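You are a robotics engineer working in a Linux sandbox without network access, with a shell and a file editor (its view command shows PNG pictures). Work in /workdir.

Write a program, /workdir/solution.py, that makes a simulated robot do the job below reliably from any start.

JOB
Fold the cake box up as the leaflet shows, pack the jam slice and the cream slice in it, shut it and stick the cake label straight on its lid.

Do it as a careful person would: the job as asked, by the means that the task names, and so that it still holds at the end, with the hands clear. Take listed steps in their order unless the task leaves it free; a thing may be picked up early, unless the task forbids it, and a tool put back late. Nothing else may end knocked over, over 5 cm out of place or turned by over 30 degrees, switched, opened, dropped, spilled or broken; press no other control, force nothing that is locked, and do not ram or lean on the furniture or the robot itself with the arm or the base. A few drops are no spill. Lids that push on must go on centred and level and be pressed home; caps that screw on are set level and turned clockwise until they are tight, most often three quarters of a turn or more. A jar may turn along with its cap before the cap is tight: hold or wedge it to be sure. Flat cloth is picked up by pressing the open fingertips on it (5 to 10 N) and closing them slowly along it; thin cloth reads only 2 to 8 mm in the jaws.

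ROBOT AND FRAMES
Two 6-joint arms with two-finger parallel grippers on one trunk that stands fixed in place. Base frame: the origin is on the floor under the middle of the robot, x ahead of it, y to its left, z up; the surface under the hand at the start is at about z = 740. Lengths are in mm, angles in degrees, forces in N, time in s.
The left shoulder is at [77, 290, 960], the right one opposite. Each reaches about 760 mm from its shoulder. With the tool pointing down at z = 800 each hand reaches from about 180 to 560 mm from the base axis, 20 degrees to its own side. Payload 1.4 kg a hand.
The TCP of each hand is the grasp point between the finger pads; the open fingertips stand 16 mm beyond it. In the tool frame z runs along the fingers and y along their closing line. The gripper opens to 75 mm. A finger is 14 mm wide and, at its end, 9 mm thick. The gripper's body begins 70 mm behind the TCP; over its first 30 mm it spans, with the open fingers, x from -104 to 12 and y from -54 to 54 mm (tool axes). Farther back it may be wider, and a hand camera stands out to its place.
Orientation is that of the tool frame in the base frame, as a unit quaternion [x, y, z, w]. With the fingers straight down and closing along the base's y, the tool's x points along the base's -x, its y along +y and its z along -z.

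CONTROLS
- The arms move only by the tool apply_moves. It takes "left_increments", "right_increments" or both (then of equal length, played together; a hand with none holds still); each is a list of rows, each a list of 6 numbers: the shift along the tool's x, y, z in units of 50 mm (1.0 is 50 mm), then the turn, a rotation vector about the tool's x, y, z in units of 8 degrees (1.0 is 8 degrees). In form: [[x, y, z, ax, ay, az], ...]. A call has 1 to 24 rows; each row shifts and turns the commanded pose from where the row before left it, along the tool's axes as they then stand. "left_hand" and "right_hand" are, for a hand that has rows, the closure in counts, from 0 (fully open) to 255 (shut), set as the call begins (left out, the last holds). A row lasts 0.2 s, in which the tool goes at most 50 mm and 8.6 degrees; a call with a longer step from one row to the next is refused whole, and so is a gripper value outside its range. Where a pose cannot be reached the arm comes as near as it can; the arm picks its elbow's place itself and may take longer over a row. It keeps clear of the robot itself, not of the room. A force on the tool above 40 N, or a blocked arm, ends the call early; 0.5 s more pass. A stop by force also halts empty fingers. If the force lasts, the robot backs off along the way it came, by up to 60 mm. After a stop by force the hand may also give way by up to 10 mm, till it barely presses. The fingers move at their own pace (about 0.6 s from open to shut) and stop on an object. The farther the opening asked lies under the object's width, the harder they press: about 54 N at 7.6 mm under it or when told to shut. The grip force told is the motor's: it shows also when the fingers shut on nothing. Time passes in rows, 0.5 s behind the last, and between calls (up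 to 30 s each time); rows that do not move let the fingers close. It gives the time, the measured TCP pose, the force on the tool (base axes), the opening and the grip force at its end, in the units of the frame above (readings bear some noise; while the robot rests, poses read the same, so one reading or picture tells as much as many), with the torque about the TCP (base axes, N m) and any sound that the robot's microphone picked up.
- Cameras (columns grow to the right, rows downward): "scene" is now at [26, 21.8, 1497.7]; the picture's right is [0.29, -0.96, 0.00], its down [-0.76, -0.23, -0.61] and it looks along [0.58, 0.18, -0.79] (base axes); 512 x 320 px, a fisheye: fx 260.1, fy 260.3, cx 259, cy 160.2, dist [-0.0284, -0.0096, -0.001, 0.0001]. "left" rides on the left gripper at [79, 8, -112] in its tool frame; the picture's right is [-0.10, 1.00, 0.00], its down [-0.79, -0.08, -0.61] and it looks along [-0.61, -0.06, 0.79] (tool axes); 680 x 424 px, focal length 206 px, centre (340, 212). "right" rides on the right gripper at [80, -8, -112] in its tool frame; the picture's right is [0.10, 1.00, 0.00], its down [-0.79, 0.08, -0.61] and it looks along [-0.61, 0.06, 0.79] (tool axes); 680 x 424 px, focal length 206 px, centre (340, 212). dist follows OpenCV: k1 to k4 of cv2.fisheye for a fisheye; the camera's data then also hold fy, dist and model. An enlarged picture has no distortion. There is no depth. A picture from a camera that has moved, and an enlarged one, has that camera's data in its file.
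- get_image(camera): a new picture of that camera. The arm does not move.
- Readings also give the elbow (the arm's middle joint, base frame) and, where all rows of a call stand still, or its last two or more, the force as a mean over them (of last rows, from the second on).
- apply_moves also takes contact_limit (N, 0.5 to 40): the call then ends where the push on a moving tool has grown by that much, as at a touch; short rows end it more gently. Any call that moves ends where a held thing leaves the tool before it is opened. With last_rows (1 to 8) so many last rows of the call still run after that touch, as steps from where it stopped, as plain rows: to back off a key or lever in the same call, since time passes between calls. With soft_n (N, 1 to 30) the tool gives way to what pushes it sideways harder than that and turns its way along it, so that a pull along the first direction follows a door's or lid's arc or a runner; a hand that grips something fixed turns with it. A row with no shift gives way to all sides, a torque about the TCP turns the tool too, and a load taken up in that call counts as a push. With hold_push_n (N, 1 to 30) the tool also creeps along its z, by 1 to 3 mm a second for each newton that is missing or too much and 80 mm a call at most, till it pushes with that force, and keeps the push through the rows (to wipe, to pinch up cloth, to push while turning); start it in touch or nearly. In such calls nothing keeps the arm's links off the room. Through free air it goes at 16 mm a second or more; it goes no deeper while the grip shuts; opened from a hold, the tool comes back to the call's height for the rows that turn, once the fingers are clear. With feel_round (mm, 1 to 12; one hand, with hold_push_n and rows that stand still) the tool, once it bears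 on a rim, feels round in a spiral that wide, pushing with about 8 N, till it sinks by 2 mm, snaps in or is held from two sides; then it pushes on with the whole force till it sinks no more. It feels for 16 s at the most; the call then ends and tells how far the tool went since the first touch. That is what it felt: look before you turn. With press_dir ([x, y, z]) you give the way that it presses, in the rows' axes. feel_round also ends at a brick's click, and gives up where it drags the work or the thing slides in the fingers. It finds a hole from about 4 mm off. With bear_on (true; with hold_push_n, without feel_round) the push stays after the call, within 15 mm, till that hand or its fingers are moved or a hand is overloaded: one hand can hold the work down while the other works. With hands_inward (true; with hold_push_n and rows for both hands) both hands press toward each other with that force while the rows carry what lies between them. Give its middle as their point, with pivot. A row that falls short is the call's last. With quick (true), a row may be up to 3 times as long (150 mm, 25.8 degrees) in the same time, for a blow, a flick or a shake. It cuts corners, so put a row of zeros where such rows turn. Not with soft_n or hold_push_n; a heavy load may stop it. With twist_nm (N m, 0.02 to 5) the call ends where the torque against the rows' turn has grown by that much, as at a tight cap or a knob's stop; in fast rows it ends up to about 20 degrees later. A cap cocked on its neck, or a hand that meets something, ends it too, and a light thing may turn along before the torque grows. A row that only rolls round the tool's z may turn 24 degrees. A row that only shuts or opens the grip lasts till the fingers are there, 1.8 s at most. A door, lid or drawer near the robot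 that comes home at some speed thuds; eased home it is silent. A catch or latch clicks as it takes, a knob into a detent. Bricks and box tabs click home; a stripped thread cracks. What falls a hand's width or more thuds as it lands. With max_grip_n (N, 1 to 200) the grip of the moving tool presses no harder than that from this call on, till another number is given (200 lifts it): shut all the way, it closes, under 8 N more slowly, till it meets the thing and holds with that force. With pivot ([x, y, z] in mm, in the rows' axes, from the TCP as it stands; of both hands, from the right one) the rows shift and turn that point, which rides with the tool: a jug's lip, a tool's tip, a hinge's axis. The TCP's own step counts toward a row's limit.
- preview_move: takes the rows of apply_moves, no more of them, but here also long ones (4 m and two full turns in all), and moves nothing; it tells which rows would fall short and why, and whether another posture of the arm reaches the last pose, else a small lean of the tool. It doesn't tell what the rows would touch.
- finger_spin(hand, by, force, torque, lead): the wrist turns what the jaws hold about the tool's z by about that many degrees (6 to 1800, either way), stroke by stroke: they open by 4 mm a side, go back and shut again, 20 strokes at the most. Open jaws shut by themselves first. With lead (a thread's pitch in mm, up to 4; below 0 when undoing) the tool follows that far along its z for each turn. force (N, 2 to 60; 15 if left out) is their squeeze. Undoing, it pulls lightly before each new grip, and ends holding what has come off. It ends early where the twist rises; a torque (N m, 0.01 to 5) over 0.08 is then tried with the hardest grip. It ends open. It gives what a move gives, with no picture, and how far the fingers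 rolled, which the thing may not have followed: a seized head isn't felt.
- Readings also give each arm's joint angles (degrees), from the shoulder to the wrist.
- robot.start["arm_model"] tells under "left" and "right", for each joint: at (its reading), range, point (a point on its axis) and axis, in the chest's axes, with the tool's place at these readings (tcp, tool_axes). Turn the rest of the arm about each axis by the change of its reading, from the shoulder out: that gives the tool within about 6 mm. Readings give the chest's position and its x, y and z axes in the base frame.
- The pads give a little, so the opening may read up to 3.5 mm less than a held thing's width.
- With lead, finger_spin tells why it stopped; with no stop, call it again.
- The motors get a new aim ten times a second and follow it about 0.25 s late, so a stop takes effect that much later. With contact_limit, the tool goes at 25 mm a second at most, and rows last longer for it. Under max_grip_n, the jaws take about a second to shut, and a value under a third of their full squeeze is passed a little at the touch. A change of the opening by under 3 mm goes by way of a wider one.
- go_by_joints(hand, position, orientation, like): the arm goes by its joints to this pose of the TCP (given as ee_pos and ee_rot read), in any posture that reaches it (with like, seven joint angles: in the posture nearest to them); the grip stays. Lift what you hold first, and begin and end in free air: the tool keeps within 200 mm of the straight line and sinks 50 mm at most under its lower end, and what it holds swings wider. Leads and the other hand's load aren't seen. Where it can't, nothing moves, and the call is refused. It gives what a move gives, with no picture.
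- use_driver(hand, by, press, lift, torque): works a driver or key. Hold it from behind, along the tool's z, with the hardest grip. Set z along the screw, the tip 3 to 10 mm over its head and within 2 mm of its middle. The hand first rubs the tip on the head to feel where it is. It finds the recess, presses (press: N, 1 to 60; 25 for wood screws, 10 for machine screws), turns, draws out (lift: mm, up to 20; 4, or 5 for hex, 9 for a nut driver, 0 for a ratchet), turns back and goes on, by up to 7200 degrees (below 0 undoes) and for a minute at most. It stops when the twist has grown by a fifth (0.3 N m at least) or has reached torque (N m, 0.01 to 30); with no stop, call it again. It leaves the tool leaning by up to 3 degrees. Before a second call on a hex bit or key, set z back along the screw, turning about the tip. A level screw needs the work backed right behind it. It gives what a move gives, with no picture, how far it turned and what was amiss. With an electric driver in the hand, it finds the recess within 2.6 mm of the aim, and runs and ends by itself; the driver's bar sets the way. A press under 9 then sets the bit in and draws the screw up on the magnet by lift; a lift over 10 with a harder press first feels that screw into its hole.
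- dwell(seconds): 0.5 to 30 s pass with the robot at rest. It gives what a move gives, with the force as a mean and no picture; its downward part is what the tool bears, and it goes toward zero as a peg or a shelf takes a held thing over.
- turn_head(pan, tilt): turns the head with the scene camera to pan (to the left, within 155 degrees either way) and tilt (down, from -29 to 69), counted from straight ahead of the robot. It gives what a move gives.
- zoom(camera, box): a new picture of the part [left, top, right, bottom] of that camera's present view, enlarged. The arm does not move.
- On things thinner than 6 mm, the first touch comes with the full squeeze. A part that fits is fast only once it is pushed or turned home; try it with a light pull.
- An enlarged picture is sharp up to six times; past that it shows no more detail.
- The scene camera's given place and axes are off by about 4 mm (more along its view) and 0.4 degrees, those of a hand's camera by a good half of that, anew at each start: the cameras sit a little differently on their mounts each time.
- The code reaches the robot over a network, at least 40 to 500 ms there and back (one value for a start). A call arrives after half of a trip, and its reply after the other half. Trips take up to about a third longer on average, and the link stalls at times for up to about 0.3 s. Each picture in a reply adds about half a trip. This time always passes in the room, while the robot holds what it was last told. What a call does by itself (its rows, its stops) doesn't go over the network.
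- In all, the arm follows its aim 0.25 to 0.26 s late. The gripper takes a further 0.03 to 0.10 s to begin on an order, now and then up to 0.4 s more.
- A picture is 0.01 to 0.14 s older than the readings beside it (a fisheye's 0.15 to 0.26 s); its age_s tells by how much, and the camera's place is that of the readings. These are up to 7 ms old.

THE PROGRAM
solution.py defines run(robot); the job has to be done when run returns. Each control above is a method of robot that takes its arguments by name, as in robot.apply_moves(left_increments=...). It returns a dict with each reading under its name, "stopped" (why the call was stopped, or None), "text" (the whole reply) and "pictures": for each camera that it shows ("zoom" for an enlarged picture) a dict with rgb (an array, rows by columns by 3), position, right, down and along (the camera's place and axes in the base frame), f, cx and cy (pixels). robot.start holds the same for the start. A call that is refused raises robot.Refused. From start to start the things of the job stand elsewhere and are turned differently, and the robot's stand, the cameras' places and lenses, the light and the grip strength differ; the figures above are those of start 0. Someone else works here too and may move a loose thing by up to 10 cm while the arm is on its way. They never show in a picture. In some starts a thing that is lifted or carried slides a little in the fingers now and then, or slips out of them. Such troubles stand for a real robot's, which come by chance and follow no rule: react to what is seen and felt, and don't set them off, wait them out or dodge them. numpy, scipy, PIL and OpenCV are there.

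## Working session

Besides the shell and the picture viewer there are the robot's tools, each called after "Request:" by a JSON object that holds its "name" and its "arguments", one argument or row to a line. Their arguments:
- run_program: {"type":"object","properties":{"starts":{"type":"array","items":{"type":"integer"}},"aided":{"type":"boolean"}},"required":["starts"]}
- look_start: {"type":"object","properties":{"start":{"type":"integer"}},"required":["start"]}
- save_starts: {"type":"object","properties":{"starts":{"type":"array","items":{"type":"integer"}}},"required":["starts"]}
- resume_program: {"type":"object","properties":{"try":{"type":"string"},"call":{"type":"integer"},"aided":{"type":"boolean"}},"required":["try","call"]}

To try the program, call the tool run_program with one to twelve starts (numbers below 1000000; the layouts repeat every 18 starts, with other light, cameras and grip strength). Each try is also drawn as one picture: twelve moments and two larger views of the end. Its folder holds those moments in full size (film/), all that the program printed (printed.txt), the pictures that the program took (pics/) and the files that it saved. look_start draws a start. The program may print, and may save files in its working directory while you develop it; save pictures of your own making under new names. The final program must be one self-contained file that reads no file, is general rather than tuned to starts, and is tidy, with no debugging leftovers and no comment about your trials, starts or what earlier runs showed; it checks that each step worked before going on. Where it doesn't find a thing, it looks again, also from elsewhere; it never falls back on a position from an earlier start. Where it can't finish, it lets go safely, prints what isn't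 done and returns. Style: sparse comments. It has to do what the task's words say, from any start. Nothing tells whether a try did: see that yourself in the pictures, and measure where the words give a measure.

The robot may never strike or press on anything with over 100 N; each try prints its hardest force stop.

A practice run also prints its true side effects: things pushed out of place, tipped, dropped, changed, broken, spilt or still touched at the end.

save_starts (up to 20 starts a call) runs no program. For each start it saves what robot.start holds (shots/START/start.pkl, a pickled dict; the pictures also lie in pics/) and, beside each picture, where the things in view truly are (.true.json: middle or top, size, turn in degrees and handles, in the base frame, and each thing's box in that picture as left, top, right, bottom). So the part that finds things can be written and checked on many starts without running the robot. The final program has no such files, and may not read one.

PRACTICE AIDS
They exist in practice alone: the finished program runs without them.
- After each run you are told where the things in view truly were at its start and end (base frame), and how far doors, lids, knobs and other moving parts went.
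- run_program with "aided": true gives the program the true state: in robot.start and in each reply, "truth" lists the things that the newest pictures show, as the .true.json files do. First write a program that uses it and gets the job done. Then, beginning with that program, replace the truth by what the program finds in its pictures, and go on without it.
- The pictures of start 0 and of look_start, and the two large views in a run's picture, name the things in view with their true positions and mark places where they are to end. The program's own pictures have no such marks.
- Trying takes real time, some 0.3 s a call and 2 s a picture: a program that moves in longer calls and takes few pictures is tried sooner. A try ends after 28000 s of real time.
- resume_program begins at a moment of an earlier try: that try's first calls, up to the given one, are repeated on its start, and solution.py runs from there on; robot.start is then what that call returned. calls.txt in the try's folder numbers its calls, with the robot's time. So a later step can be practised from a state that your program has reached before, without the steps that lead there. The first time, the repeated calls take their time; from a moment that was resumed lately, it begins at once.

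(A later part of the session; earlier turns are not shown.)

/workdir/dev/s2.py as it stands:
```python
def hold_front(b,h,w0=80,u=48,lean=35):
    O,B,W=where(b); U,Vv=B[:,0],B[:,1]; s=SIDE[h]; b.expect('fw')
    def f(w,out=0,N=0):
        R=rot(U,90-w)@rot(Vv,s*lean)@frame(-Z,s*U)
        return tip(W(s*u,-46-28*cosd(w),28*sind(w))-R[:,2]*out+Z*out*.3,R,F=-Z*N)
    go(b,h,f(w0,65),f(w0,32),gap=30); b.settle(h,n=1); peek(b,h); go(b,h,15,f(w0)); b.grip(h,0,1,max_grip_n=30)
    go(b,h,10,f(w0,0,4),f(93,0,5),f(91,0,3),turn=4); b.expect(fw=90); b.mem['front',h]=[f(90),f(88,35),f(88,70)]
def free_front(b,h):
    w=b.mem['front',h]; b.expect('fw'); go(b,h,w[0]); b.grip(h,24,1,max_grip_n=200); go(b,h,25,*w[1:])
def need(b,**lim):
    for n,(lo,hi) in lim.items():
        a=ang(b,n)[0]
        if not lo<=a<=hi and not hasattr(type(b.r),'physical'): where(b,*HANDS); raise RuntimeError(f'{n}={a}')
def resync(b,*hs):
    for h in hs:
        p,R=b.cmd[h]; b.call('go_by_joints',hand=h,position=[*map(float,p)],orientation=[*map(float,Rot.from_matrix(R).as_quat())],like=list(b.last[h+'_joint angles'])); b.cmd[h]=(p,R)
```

```bash
cd /workdir && ls && wc -l *.py dev/*.py && cat b.sh lg.sh
```

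```text
__pycache__
b.sh
dev
lg.sh
mk.sh
mont.py
pics
res.sh
runs
shots
solution.py
start0
v.sh
    13 mont.py
   671 solution.py
    34 dev/cal.py
    27 dev/cal1.py
    27 dev/cal2.py
    46 dev/cal3.py
    79 dev/cal4.py
    21 dev/cal5.py
    56 dev/cal6.py
    17 dev/cal7.py
    30 dev/cal8.py
    26 dev/card.py
    18 dev/coll1.py
    54 dev/coll2.py
    27 dev/coll3.py
    33 dev/coll4.py
    13 dev/coll5.py
    25 dev/deck1.py
    24 dev/e1.py
    24 dev/e10.py
     7 dev/e11.py
     7 dev/e12.py
    12 dev/e13.py
    18 dev/e14.py
    20 dev/e15.py
    17 dev/e16.py
    23 dev/e17.py
     4 dev/e18.py
    12 dev/e19.py
    20 dev/e2.py
    11 dev/e20.py
    12 dev/e21.py
    15 dev/e22.py
    13 dev/e23.py
    32 dev/e24.py
    16 dev/e25.py
     4 dev/e26.py
    23 dev/e27.py
    26 dev/e28.py
    34 dev/e29.py
    14 dev/e3.py
    36 dev/e30.py
     3 dev/e31.py
    13 dev/e32.py
     4 dev/e33.py
     5 dev/e34.py
    15 dev/e35.py
    25 dev/e36.py
    18 dev/e37.py
    24 dev/e38.py
     7 dev/e39.py
     9 dev/e4.py
    14 dev/e40.py
    18 dev/e41.py
     5 dev/e42.py
    16 dev/e5.py
    17 dev/e6.py
    14 dev/e7.py
    17 dev/e8.py
    17 dev/e9.py
     9 dev/ed.py
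    90 dev/fake.py
   104 dev/fake2.py
   109 dev/fr.py
    16 dev/geo.py
    32 dev/geo2.py
     7 dev/ha.py
     8 dev/hl.py
     7 dev/hs.py
    14 dev/kin.py
    18 dev/kp.py
    11 dev/kp2.py
    18 dev/label0.py
    19 dev/lay.py
   100 dev/lib0.py
   138 dev/lib1.py
   175 dev/lib2.py
    14 dev/lid.py
    10 dev/m1.py
    14 dev/off.py
     9 dev/pk.py
     8 dev/recal.py
    18 dev/rect.py
   156 dev/s1.py
   140 dev/s1_old.py
    16 dev/s2.py
    22 dev/s3.py
    20 dev/sup.py
    11 dev/t_hold.py
     6 dev/tr.py
    78 dev/vis.py
    52 dev/vis0.py
    22 dev/x0.py
    29 dev/x1.py
    40 dev/x2.py
    49 dev/x3.py
    34 dev/x4.py
  3505 total
#!/bin/bash
cd /workdir; ./mk.sh dev/lib2.py dev/card.py dev/vis.py dev/cal4.py dev/s1.py dev/s2.py dev/s3.py dev/fr.py ${1:-dev/m1.py}
#!/bin/bash
# lg.sh RUN 'regex' [starts...]
r=$1; p=$2; shift; shift
for d in $( [ $# = 0 ] && ls -d runs/${r}_start* || for s in "$@"; do echo runs/${r}_start$s; done); do echo "== ${d#*_}"; grep -E "$p" $d/log.txt | cut -c1-${W:-125} | sed 's/  */ /g; s/\[ /[/g; s/\.0 / /g'; done
```

```bash
cd /workdir && cat s1.py
```

```text
cat: s1.py: No such file or directory
```

```bash
cd /workdir && cat dev/s1.py
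```

```text
import sys
SIDE={'right':1,'left':-1}; OTHER={'left':'right','right':'left'}
def where(b,*away):
    if away: aside(b,*away)
    scene(b,b.mem['O']+b.mem['B']@V(0,55,20),66); b.marks.append((b.n,sys._getframe(1).f_code.co_name,dict(b.mem.get('A',{})),b.mem['O'],b.mem['B']))
    t=b.truth()['cake box']; O=world(b,V(*t['centre'][:2],740)); B=b.mem['d'][1]@rot(Z,t['yaw']); b.mem.update(O=O,B=B)
    return O,B,lambda u,v,z:O+B@V(u,v,z)
def world(b,P): O0,D,Ot=b.mem['d']; return O0+D@(P-Ot)
def peek(b,h): b.pic(h); b.marks.append((b.n,'peek '+h+' '+sys._getframe(1).f_code.co_name,dict(b.mem.get('A',{})),b.mem['O'],b.mem['B']))
def ang(b,*names):
    T={''.join(w[0] for w in n.split()):t['now'] for n,t in b.truth().items() if 'now' in t}
    K=b.mem.setdefault('ang',{}); K.update(T)
    return [K.get(n,0)+(0 if n in T else .001) for n in names]
def load(b,h,I=(0,0,16)):
    q=ik(h,*b.read(h),b.q(h))[0]; qc=ik(h,*b.cmd[h],q)[0]; p,R,J,_=fk(h,q); w=np.linalg.solve(J.T,KP*np.radians(qc-q)*1000)
    return w[:3],w[3:]-cross(R@V(*I),w[:3])
def st(b,t,h,I,*names):
    c=b.truth().get('cake box',{}); print(b.n,int(b.last['clock']),t,*[f'{n}={a:.0f}'+'?'*(abs(a*10-round(a*10))>.005) for n,a in zip(names,ang(b,*names))],'|',*[int(x) for x in c.get('centre',())[:2]],c.get('yaw'),c.get('tilt') or '',np.round(b.local(b.at(h,I))).astype(int),np.round(b.mem['B'].T@load(b,h,I)[0]).astype(int))
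def cnt(gap): return int(round(255*(1-gap/75)))
def go(b,h,*way,gap=None,**kw):
    if gap is not None: kw[h+'_hand']=cnt(gap)
    return b.path(**{h:way},**kw)
def park(b,*hs): b.move(**{h:(V(260,-SIDE[h]*300,930),DOWN) for h in hs})
def pin(b,h,P,R,N,I):
    go(b,h,tip(P+Z*70,R,I),35,tip(P+Z*6,R,I),gap=0); b.settle(h,n=1); peek(b,h)
    go(b,h,15,tip(P,R,I,-Z*4),tip(P,R,I,-Z*N)); b.mem['pin',h]=(P,R,I,N)
def unpin(b,h,up=80):
    P,R,I,_=b.mem['pin',h]; go(b,h,25,tip(P,R,I,-Z*3),tip(P+Z*8,R,I),45,tip(P+Z*up,R,I))
def arcfn(H,o,cam,w=-8):
    R0=frame(-Z,cam); ax=cross(Z,o); I=(0,w*np.sign(R0[:,1]@o),16)
    def f(a,r,dz=0,lean=-3,P=0,N=0,F=0):
        d=o*cosd(a)+Z*sind(a); n=Z*cosd(a)-o*sind(a)
        return tip(H+d*r+Z*dz,rot(ax,lean)@R0,I,-d*P-Z*N+n*F)
    f.I=I
    return f
def against(b,h,*way,share=.6,**kw):
    """one hand works while the other, pinning the card, pushes back"""
    P,R,I,N=b.mem['pin',OTHER[h]]
    return b.path(**{h:way,OTHER[h]:[tip(P,R,I,-Z*N-w[2]*(share,share,0)) for w in way if not np.isscalar(w)]},**kw)
def lift(b,h,f,L,*then,P=7):
    go(b,h,f(0,L+8,65),35,f(0,L+8,5),gap=0); b.settle(h); peek(b,h)
    against(b,h,8,f(0,L+8,0,-3,0,5),f(0,L,0,-3,3,5),*[f(0,L,0,-3,P+1,4)]*2,5,f(6,L,0,-3,P),f(12,L,0,-1,P),8,f(20,L,0,7,P),f(30,L,0,18,P),*[f(*p) for p in then],turn=6)
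def sideflap(b,h,v=-18):
    O,B,W=where(b,*HANDS); k=1 if B[0,1]>0 else -1; B=B*(k,k,1); W=lambda *p:O+B@V(*p); U,Vv=B[:,0],B[:,1]; s=SIDE[h]; g=OTHER[h]; nm=['lr'[s*k>0]+n for n in('ow','wt','iw')]; b.expect(*nm)
    b.move(**{h:tip(W(s*215,v,110),frame(-Z,-Vv)),g:tip(W(s*20,v,110),rot(Vv,-s*30)@frame(-Z,-Vv))})
    pin(b,g,W(s*100,v,1.5),rot(Vv,-s*48)@frame(-Z,-Vv),11,(0,8*s,16))
    f=arcfn(W(s*138,v,0),s*U,-Vv,24); L=55.3
    go(b,h,f(0,L+8,65,5),35,f(0,L+8,5,5),gap=48); b.settle(h); peek(b,h)
    against(b,h,8,f(0,L+8,.5,5,0,5),f(0,L,.5,5,3,5),*[f(0,L,.5,5,8,4)]*2,5,f(6,L,0,5,7),f(12,L,0,8,6.5),8,f(18,L,0,18,5.5),turn=6); st(b,'lift',h,f.I,*nm)
    against(b,h,8,f(24,54,0,30,4),f(30,52,0,42,2.5),f(37,46,0,53,1.5),turn=6); st(b,'pad',h,f.I,*nm)
    for way in(((42,32,0,55,1.5,0,1),(44,18,0,55,2,0,2)),((62,19,0,55,-1,0,2.5),(85,22,0,55,-1.5,0,2.5)),
               ((104,25,0,55,-1.5,0,3),(120,26,0,55,-1.5,0,3),(129,26,0,57,-1,0,3))):
        go(b,h,8,*[f(*p) for p in way]); st(b,way[-1][0],h,f.I,*nm)
    f=arcfn(W(s*138,v,0),s*U,-Vv); go(b,h,15,f(132,36,0,56,0,0,3),gap=0); go(b,h,8,f(144,31,0,48,0,0,4),f(155,26,0,42,0,0,6)); st(b,155,h,f.I,*nm)
    go(b,h,15,f(140,28,0,42),f(110,32,0,38),f(70,45,0,30),30,f(65,90,0,20)); b.expect(**{nm[1]:78,nm[2]:4}); unpin(b,g); st(b,'flap',h,f.I,*nm)
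def wing(b,h,v=148,top=161,r=34):
    O,B,W=where(b,*HANDS); U,Vv=B[:,0],B[:,1]; s=SIDE[h]; g=OTHER[h]; nm=(h[0]+'lw','l'); b.expect(nm[0]); R=rot(Vv,-s*35)@rot(U,12)@frame(-Z,-Vv); f=arcfn(W(s*77.3,v,0),s*U,-Vv)
    b.move(**{h:f(0,52,70),g:tip(W(-s*5,v-25,80),R)})
    pin(b,g,W(s*4,v-25,1.5),R,12,(0,8*s,16)); lift(b,h,f,44.1,(45,44,0,26,5,0,.5),(58,44,0,35,4,0,1),(70,42,0,35,3,0,1.5),(85,38,0,35,2,0,2),(100,r,0,33,1,0,2),P=6); st(b,95,h,f.I,*nm)
    go(b,h,8,*[f(*p) for p in((120,r,0,30,0,0,2),(145,r,0,33,0,0,3),(top-3,r,2,33,0,3))]); st(b,top,h,f.I,*nm)
    N=3
    for _ in range(4):
        e=b.at(h,f.I)[2]-O[2]-1.5-r*sind(top)
        if e<1: break
        N+=1+.3*e; go(b,h,8,f(top-3,r,2,33,0,N),hold=1); st(b,N,h,f.I,*nm)
    go(b,h,15,f(130,r,0,30),f(85,r+3,0,20),30,f(75,75,0,10)); b.expect(**{nm[0]:90}); unpin(b,g); st(b,'wing',h,f.I,*nm)
def front(b):
    O,B,W=where(b,*HANDS); U,Vv=B[:,0],B[:,1]; h='right'; nm=('fw','lfe','rfe'); f=arcfn(W(-22,-46,0),-Vv,-U); R=rot(U,-35)@frame(-Z,-U); b.expect('fw')
    b.move(left=tip(W(-22,40,100),R),right=f(0,60,90))
    pin(b,'left',W(-22,22,1.5),R,16,(0,8,16)); lift(b,h,f,52,(45,52,0,28,6,0,1),(58,52,0,40,4,0,2),(70,48,0,42,3,0,3),(78,45,0,42,1,0,4)); st(b,75,h,f.I,*nm)
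    go(b,h,15,f(50,50,0,42),f(30,64,0,35),30,f(50,100,0,10)); b.expect(fw=42); unpin(b,'left'); st(b,'front',h,f.I,*nm)
def front2(b,u=-32):
    O,B,W=where(b,*HANDS); a0=max(ang(b,'fw')[0],25); U,Vv=B[:,0],B[:,1]; h='right'; nm=('fw','lfe','rfe','bw','l'); f=arcfn(W(u,-46,0),-Vv,-U); R=rot(U,-9)@frame(-Z,-U); b.expect('fw')
    over=[tip(W(u-30,v,z),rot(Vv,-12)@R) for v,z in((120,170),(40,165))]; b.path(left=[*over,tip(W(u,14,105),R)],right=[f(a0-12,75,10,48)])
    pin(b,'left',W(u,24,1.5),R,16,(0,8,16)); st(b,'pin','left',(0,8,16),*nm)
    go(b,h,15,f(a0-12,52,0,48),8,f(a0,44,0,48,0,0,1),*[f(*p) for p in((65,41,0,48,0,0,3),(95,40,0,48,0,0,5),(120,40,0,48,0,0,6))]); st(b,120,h,f.I,*nm)
    go(b,h,8,*[f(*p) for p in((145,40,0,46,0,0,7),(170,40,6,44,0,8),(170,40,6,44,0,14))],hold=2); st(b,168,h,f.I,*nm)
    go(b,h,15,f(160,40,6,44,0,5),f(130,40,0,46),f(85,42,0,46),30,f(75,80,0,40)); b.expect(fw=88,lfe=-36,rfe=-36); unpin(b,'left',105); go(b,'left',*over[::-1]); st(b,'front',h,f.I,*nm)
def back(b):
    O,B,W=where(b,*HANDS); U,Vv=B[:,0],B[:,1]; nm=('fw','bw','l','tf','rbe'); h='left'; I=(0,0,16)
    g=arcfn(W(-22,187.6,0),Vv,-U); R=lambda lean:rot(U,lean)@frame(-Z,-U); b.expect('tf')
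    b.move(left=g(0,55,65),right=tip(W(-22,-10,85),R(20)))
    pin(b,'right',W(-22,138,1.5),R(35),16,(0,-8,16)); lift(b,h,g,46.4,(45,46,0,26,6,0,1),(58,46,0,35,4,0,2),(70,44,0,35,3,0,3),(85,40,0,35,2,0,4),(100,36,0,33,1,0,5),(112,35,0,30,0,0,6)); st(b,110,h,g.I,*nm)
    go(b,h,12,g(80,38,0,25),g(45,44,0,25),25,g(40,80,5,25)); unpin(b,'right'); b.expect(tf=58)
    P0,R0,I0=W(-26,-16,1.5),R(33),(0,-8,16); pin(b,'right',P0,R0,18,I0); b.expect('tf','l')
    e=lambda a:Vv*cosd(a)+Z*sind(a)
    def z(be,th,ps,P=0,Ft=0,d=22): return tip(W(-22,46,.7)+52*e(be)+89.6*e(th)+d*e(ps),rot(U,ps-90)@rot(Vv,-15)@frame(-Z,-U),F=-P*e(th)+Ft*e(th+90))
    def both(way,step=18,**kw):
        T=[z(*p) for p in way]; b.path(left=[step,*T],right=[tip(P0,R0,I0,-Z*18-Vv*(t[2]@Vv)*.5) for t in T],turn=7,**kw); b.expect('tf','l',bw=min(way[-1][0],162),l=way[-1][1]-way[-1][0],tf=way[-1][2]-way[-1][1]); st(b,way[-1],h,I,*nm)
    go(b,h,z(0,0,58,d=62),gap=24); b.settle(h,n=1); peek(b,h); go(b,h,15,z(0,0,58)); b.grip(h,0,1,max_grip_n=35); st(b,'grip',h,I,*nm)
    for way in(((15,22,60,-2,1),(35,47,72,-2,1),(58,70,88,-2,1),(78,88,96,-1,1)),((65,65,82,-1,0),(45,35,55,0,-1),(35,12,36,2,-1)),((48,2,36,5),),((65,0,45,6),(90,8,55,7,-1),(112,22,66,8,-1)),((135,40,74,9,-1),(155,50,78,11,-1))): both(way)
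    both(((165,56,76,14,0),),hold=2)
    both(((155,50,80,7),(135,40,84,4),(112,22,92,2),(95,0,100,2))); both(((92,20,100),(90,45,100,0,1))); b.grip(h,30,1,max_grip_n=200); go(b,h,z(90,40,95,d=65)); b.expect(bw=88,l=-58,tf=50,lbe=-36,rbe=-36); unpin(b,'right'); st(b,'back',h,I,*nm)
def holder(b,h,u=30,v=-8,lean=24,N=11):
    O,B,W=where(b); U,Vv=B[:,0],B[:,1]; s=SIDE[h]; b.expect()
    pin(b,h,W(s*u,v,1.5),rot(Vv,s*lean)@rot(U,21)@frame(-Z,-Vv),N,(0,-8*s,16))
def handle_at(b,s):
    """where along the box open jaws come down round the upright inner wall"""
    wt,iw=ang(b,*['lr'[s>0]+n for n in('wt','iw')])
    return float(np.clip(137.9+4.7*cosd(wt)+38*cosd(wt+iw),130,165)) if wt+iw>20 else 146
def clamp(b,h,z=24,v=-8,N=3,lean=20):
    O,B,W=where(b); U,Vv=B[:,0],B[:,1]; s=SIDE[h]; R=rot(U,15)@frame(-Z,-Vv); P=W(s*handle_at(b,s),v,z); b.expect(h[0]+'iw',h[0]+'ow',h[0]+'wt')
    go(b,h,tip(P+Z*65,R),tip(P+Z*38,R),gap=42); b.settle(h,n=1); peek(b,h); go(b,h,15,tip(P,R))
    b.grip(h,0,1,max_grip_n=25); Q=rot(Vv,s*lean); P=W(s*140,v,1)+Q@Z*z; go(b,h,tip(P,Q@R,F=-Z*N)); b.mem['clamp',h]=(P,Q@R); st(b,'clamp',h,(0,0,16),h[0]+'ow',h[0]+'wt',h[0]+'iw')
def unclamp(b,h):
    P,R=b.mem['clamp',h]; b.expect(h[0]+'iw',h[0]+'ow',h[0]+'wt'); go(b,h,tip(P,R)); b.grip(h,30,1,max_grip_n=200); go(b,h,tip(P-R[:,2]*70,R))
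def ear(b,h,t,top=152):
    O,B,W=where(b); U,Vv=B[:,0],B[:,1]; s=SIDE[h]; nm=('fw',h[0]+'fe') if t<0 else('bw',h[0]+'be',h[0]+'lw','l'); I=(0,0,16); a0=-36
    def e(a,up=0,yaw=None,r=33,z=26,N=0,lean=28):
        P=W(s*83.3,t*46,z+.7)+(s*U*cosd(a)-t*Vv*sind(a))*r
        y=a if yaw is None else yaw; o=s*U*cosd(y)-t*Vv*sind(y); R=rot(cross(Z,o),lean if t>0 else -11)@frame(-Z,t*o)
        return tip(P-R[:,2]*up,R,F=-Z*N)
    k,gap=(dict(yaw=20,r=30),46) if t<0 else(dict(yaw=-10,lean=33,r=31),38); b.expect(**{nm[0]:92,nm[1]:a0})
    go(b,h,e(a0,up=65,**k),e(a0,up=32,**k),gap=gap); b.settle(h,n=1); peek(b,h); go(b,h,15,e(a0,**k)); b.expect(*nm[:2]); st(b,'at',h,I,*nm)
    if t<0: go(b,h,10,e(a0/2,yaw=20,r=26),e(5,yaw=20,r=25),e(25,r=26),e(45,r=31),gap=16)
    else: go(b,h,10,e(a0/2,yaw=-6,r=30),e(0,r=30),e(20,r=30),e(40,r=32),gap=16)
    b.grip(h,0,1,max_grip_n=8); st(b,'grip',h,I,*nm)
    go(b,h,12,*[e(a,N=1.5) for a in(65,90,120,top)]); st(b,top,h,I,*nm); go(b,h,15,e(120),e(88))
    b.grip(h,24,1,max_grip_n=200); b.expect(*nm[:2],**{nm[0]:90,nm[1]:82}); go(b,h,20,e(86,up=60)); peek(b,h); st(b,'ear',h,I,*nm)
def ears_down(b,h):
    """presses on the two ears of one end and draws them together, which stands both long walls upright"""
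    O,B,W=where(b); U,Vv=B[:,0],B[:,1]; s=SIDE[h]; R=rot(Vv,s*32)@frame(-Z,s*U); nm=('fw','bw','l',h[0]+'fe',h[0]+'be'); I=(0,0,16); b.expect(*nm[3:])
    P=lambda u,z,N=0:tip(W(s*u,1,z),R,F=-Z*N)
    P0,R0,I0,_=b.mem['pin',h]; go(b,h,25,tip(P0,R0,I0,-Z*3),tip(P0+Z*8,R0,I0),tip(W(s*62,-4,64),R0,I0),tip(W(s*110,0,78),R0,I0),P(110,78),P(87,64)); b.grip(h,64); b.settle(h); peek(b,h); go(b,h,8,P(87,51,4),P(87,50,14),hold=1); st(b,'land',h,I,*nm)
    for gap,u,z in((52,87,49),(40,86,47.5),(28,84,45)): go(b,h,8,P(u,z,18),gap=gap,hold=1); st(b,gap,h,I,*nm)
    b.expect(*nm[3:],fw=90,bw=90); b.mem['pin',h]=(W(s*84,1,46),R,I,18)
def wing_in(b,h):
    """pushes the lid's wing back upright"""
    O,B,W=where(b,h); bw,l=ang(b,'bw','l'); U,Vv=B[:,0],B[:,1]; s=SIDE[h]; e=lambda a:Vv*cosd(a)+Z*sind(a); nm=(h[0]+'lw','l','bw'); I=(0,-8*s,16); b.expect(nm[0])
    f=lambda a,r:tip(O+Vv*46+52*e(bw)+52*e(bw+l)+s*U*(78+r*cosd(a))+e(bw+l+90)*r*sind(a),rot(Vv,s*24)@rot(U,12)@frame(-Z,-Vv),I)
    go(b,h,25,f(62,62),f(52,38),gap=0); b.settle(h,n=1); go(b,h,8,f(75,31),f(92,30),f(108,30),hold=1); st(b,'wing in',h,I,*nm); go(b,h,15,f(85,31),f(60,40),30,f(62,75)); st(b,'wing',h,I,*nm)
def side(b,h,first=False):
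    O,B,W=where(b); U,Vv=B[:,0],B[:,1]; s=SIDE[h]; nm=('fw','bw')+tuple(h[0]+n for n in('fe','be','ow','wt','iw'))
    def f(u,z,lean,gap,P=0,N=0): return tip(W(s*u,-4,z),rot(Vv,s*lean)@rot(U,22)@frame(-Z,-Vv),(0,-s*gap/2,16),-s*U*P-Z*N)
    I=(0,-s*37.5,16); b.expect(*nm[4:])
    def p(al,lean,up=0):
        Q=rot(Vv,-s*lean); return tip(W(s*(85.6+53*cosd(al)),-8,53*sind(al))+Q@Z*(24+up),Q@rot(U,15)@frame(-Z,-Vv))
    if not first:
        R=p(0,-6)[1]; P=W(s*handle_at(b,s),-8,24); go(b,h,tip(P+Z*65,R),tip(P+Z*38,R),gap=42); b.settle(h,n=1); peek(b,h); go(b,h,15,tip(P,R)); b.grip(h,0,1,max_grip_n=25)
    b.expect(*nm[2:]); go(b,h,12,p(0,0),p(20,5),p(40,10),p(58,12)); st(b,'pull',h,(0,0,16),*nm); go(b,h,15,p(40,12),p(25,12)); b.grip(h,30,1,max_grip_n=200)
    go(b,h,25,p(25,0,25),f(172,75,0,75)); go(b,h,25,f(170,50,0,75),gap=75); peek(b,h)
    go(b,h,25,f(150,8,0,75)); st(b,'free',h,I,*nm)
    def a(al,P): return f(86.3+52.3*cosd(al),52.3*sind(al)-11,0,75,P,-1)
    go(b,h,7,a(22,0),a(22,4),a(40,4),a(58,3),a(75,2)); st(b,75,h,I,*nm)
    go(b,h,8,f(92,42,0,75,1),f(88,42,20,75),f(88,43,45,75)); st(b,'tilt',h,I,*nm)
    go(b,h,f(88,43,45,40),gap=40,hold=1); go(b,h,8,f(88,40,0,40,0,1),f(88,26,0,40,0,2),f(88,3,0,40,0,4),f(88,2,0,40,0,7),hold=1); st(b,'down',h,(0,-s*20,16),*nm)
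    if first: ears_down(b,OTHER[h]); b.expect(*nm[2:])
    for gap in(28,18,11):
        go(b,h,4,f(87,3,0,gap,0,2),gap=gap,hold=2); st(b,gap,h,(0,-s*gap/2,16),*nm)
    n0=b.n-3
    for force in(5,8,3):
        go(b,h,5,f(87,13,0,11),gap=11); b.grip(h,0,1,max_grip_n=force); st(b,'pinch',h,(0,-s*3,16),*nm); print('   gap',b.last[h+'_finger_gap'],b.last[h+'_gripper_force'])
        go(b,h,4,f(86.5,3,0,6,0,8+force),hold=6); st(b,'slide',h,(0,-s*3,16),*nm); go(b,h,f(86.5,3,0,6,0,1))
        if any('click' in e[4]['text'] for e in b.hist if e[0]>n0): break
    b.grip(h,18,1,max_grip_n=200); b.expect(*nm[2:],**{n:90 for n in nm[2:]}); go(b,h,20,f(92,40,0,18),40,f(92,90,0,18)); peek(b,h); st(b,'side',h,I,*nm)
def aside(b,*hs): b.move(**{h:(V(300,-SIDE[h]*285,925),DOWN) for h in hs})
```

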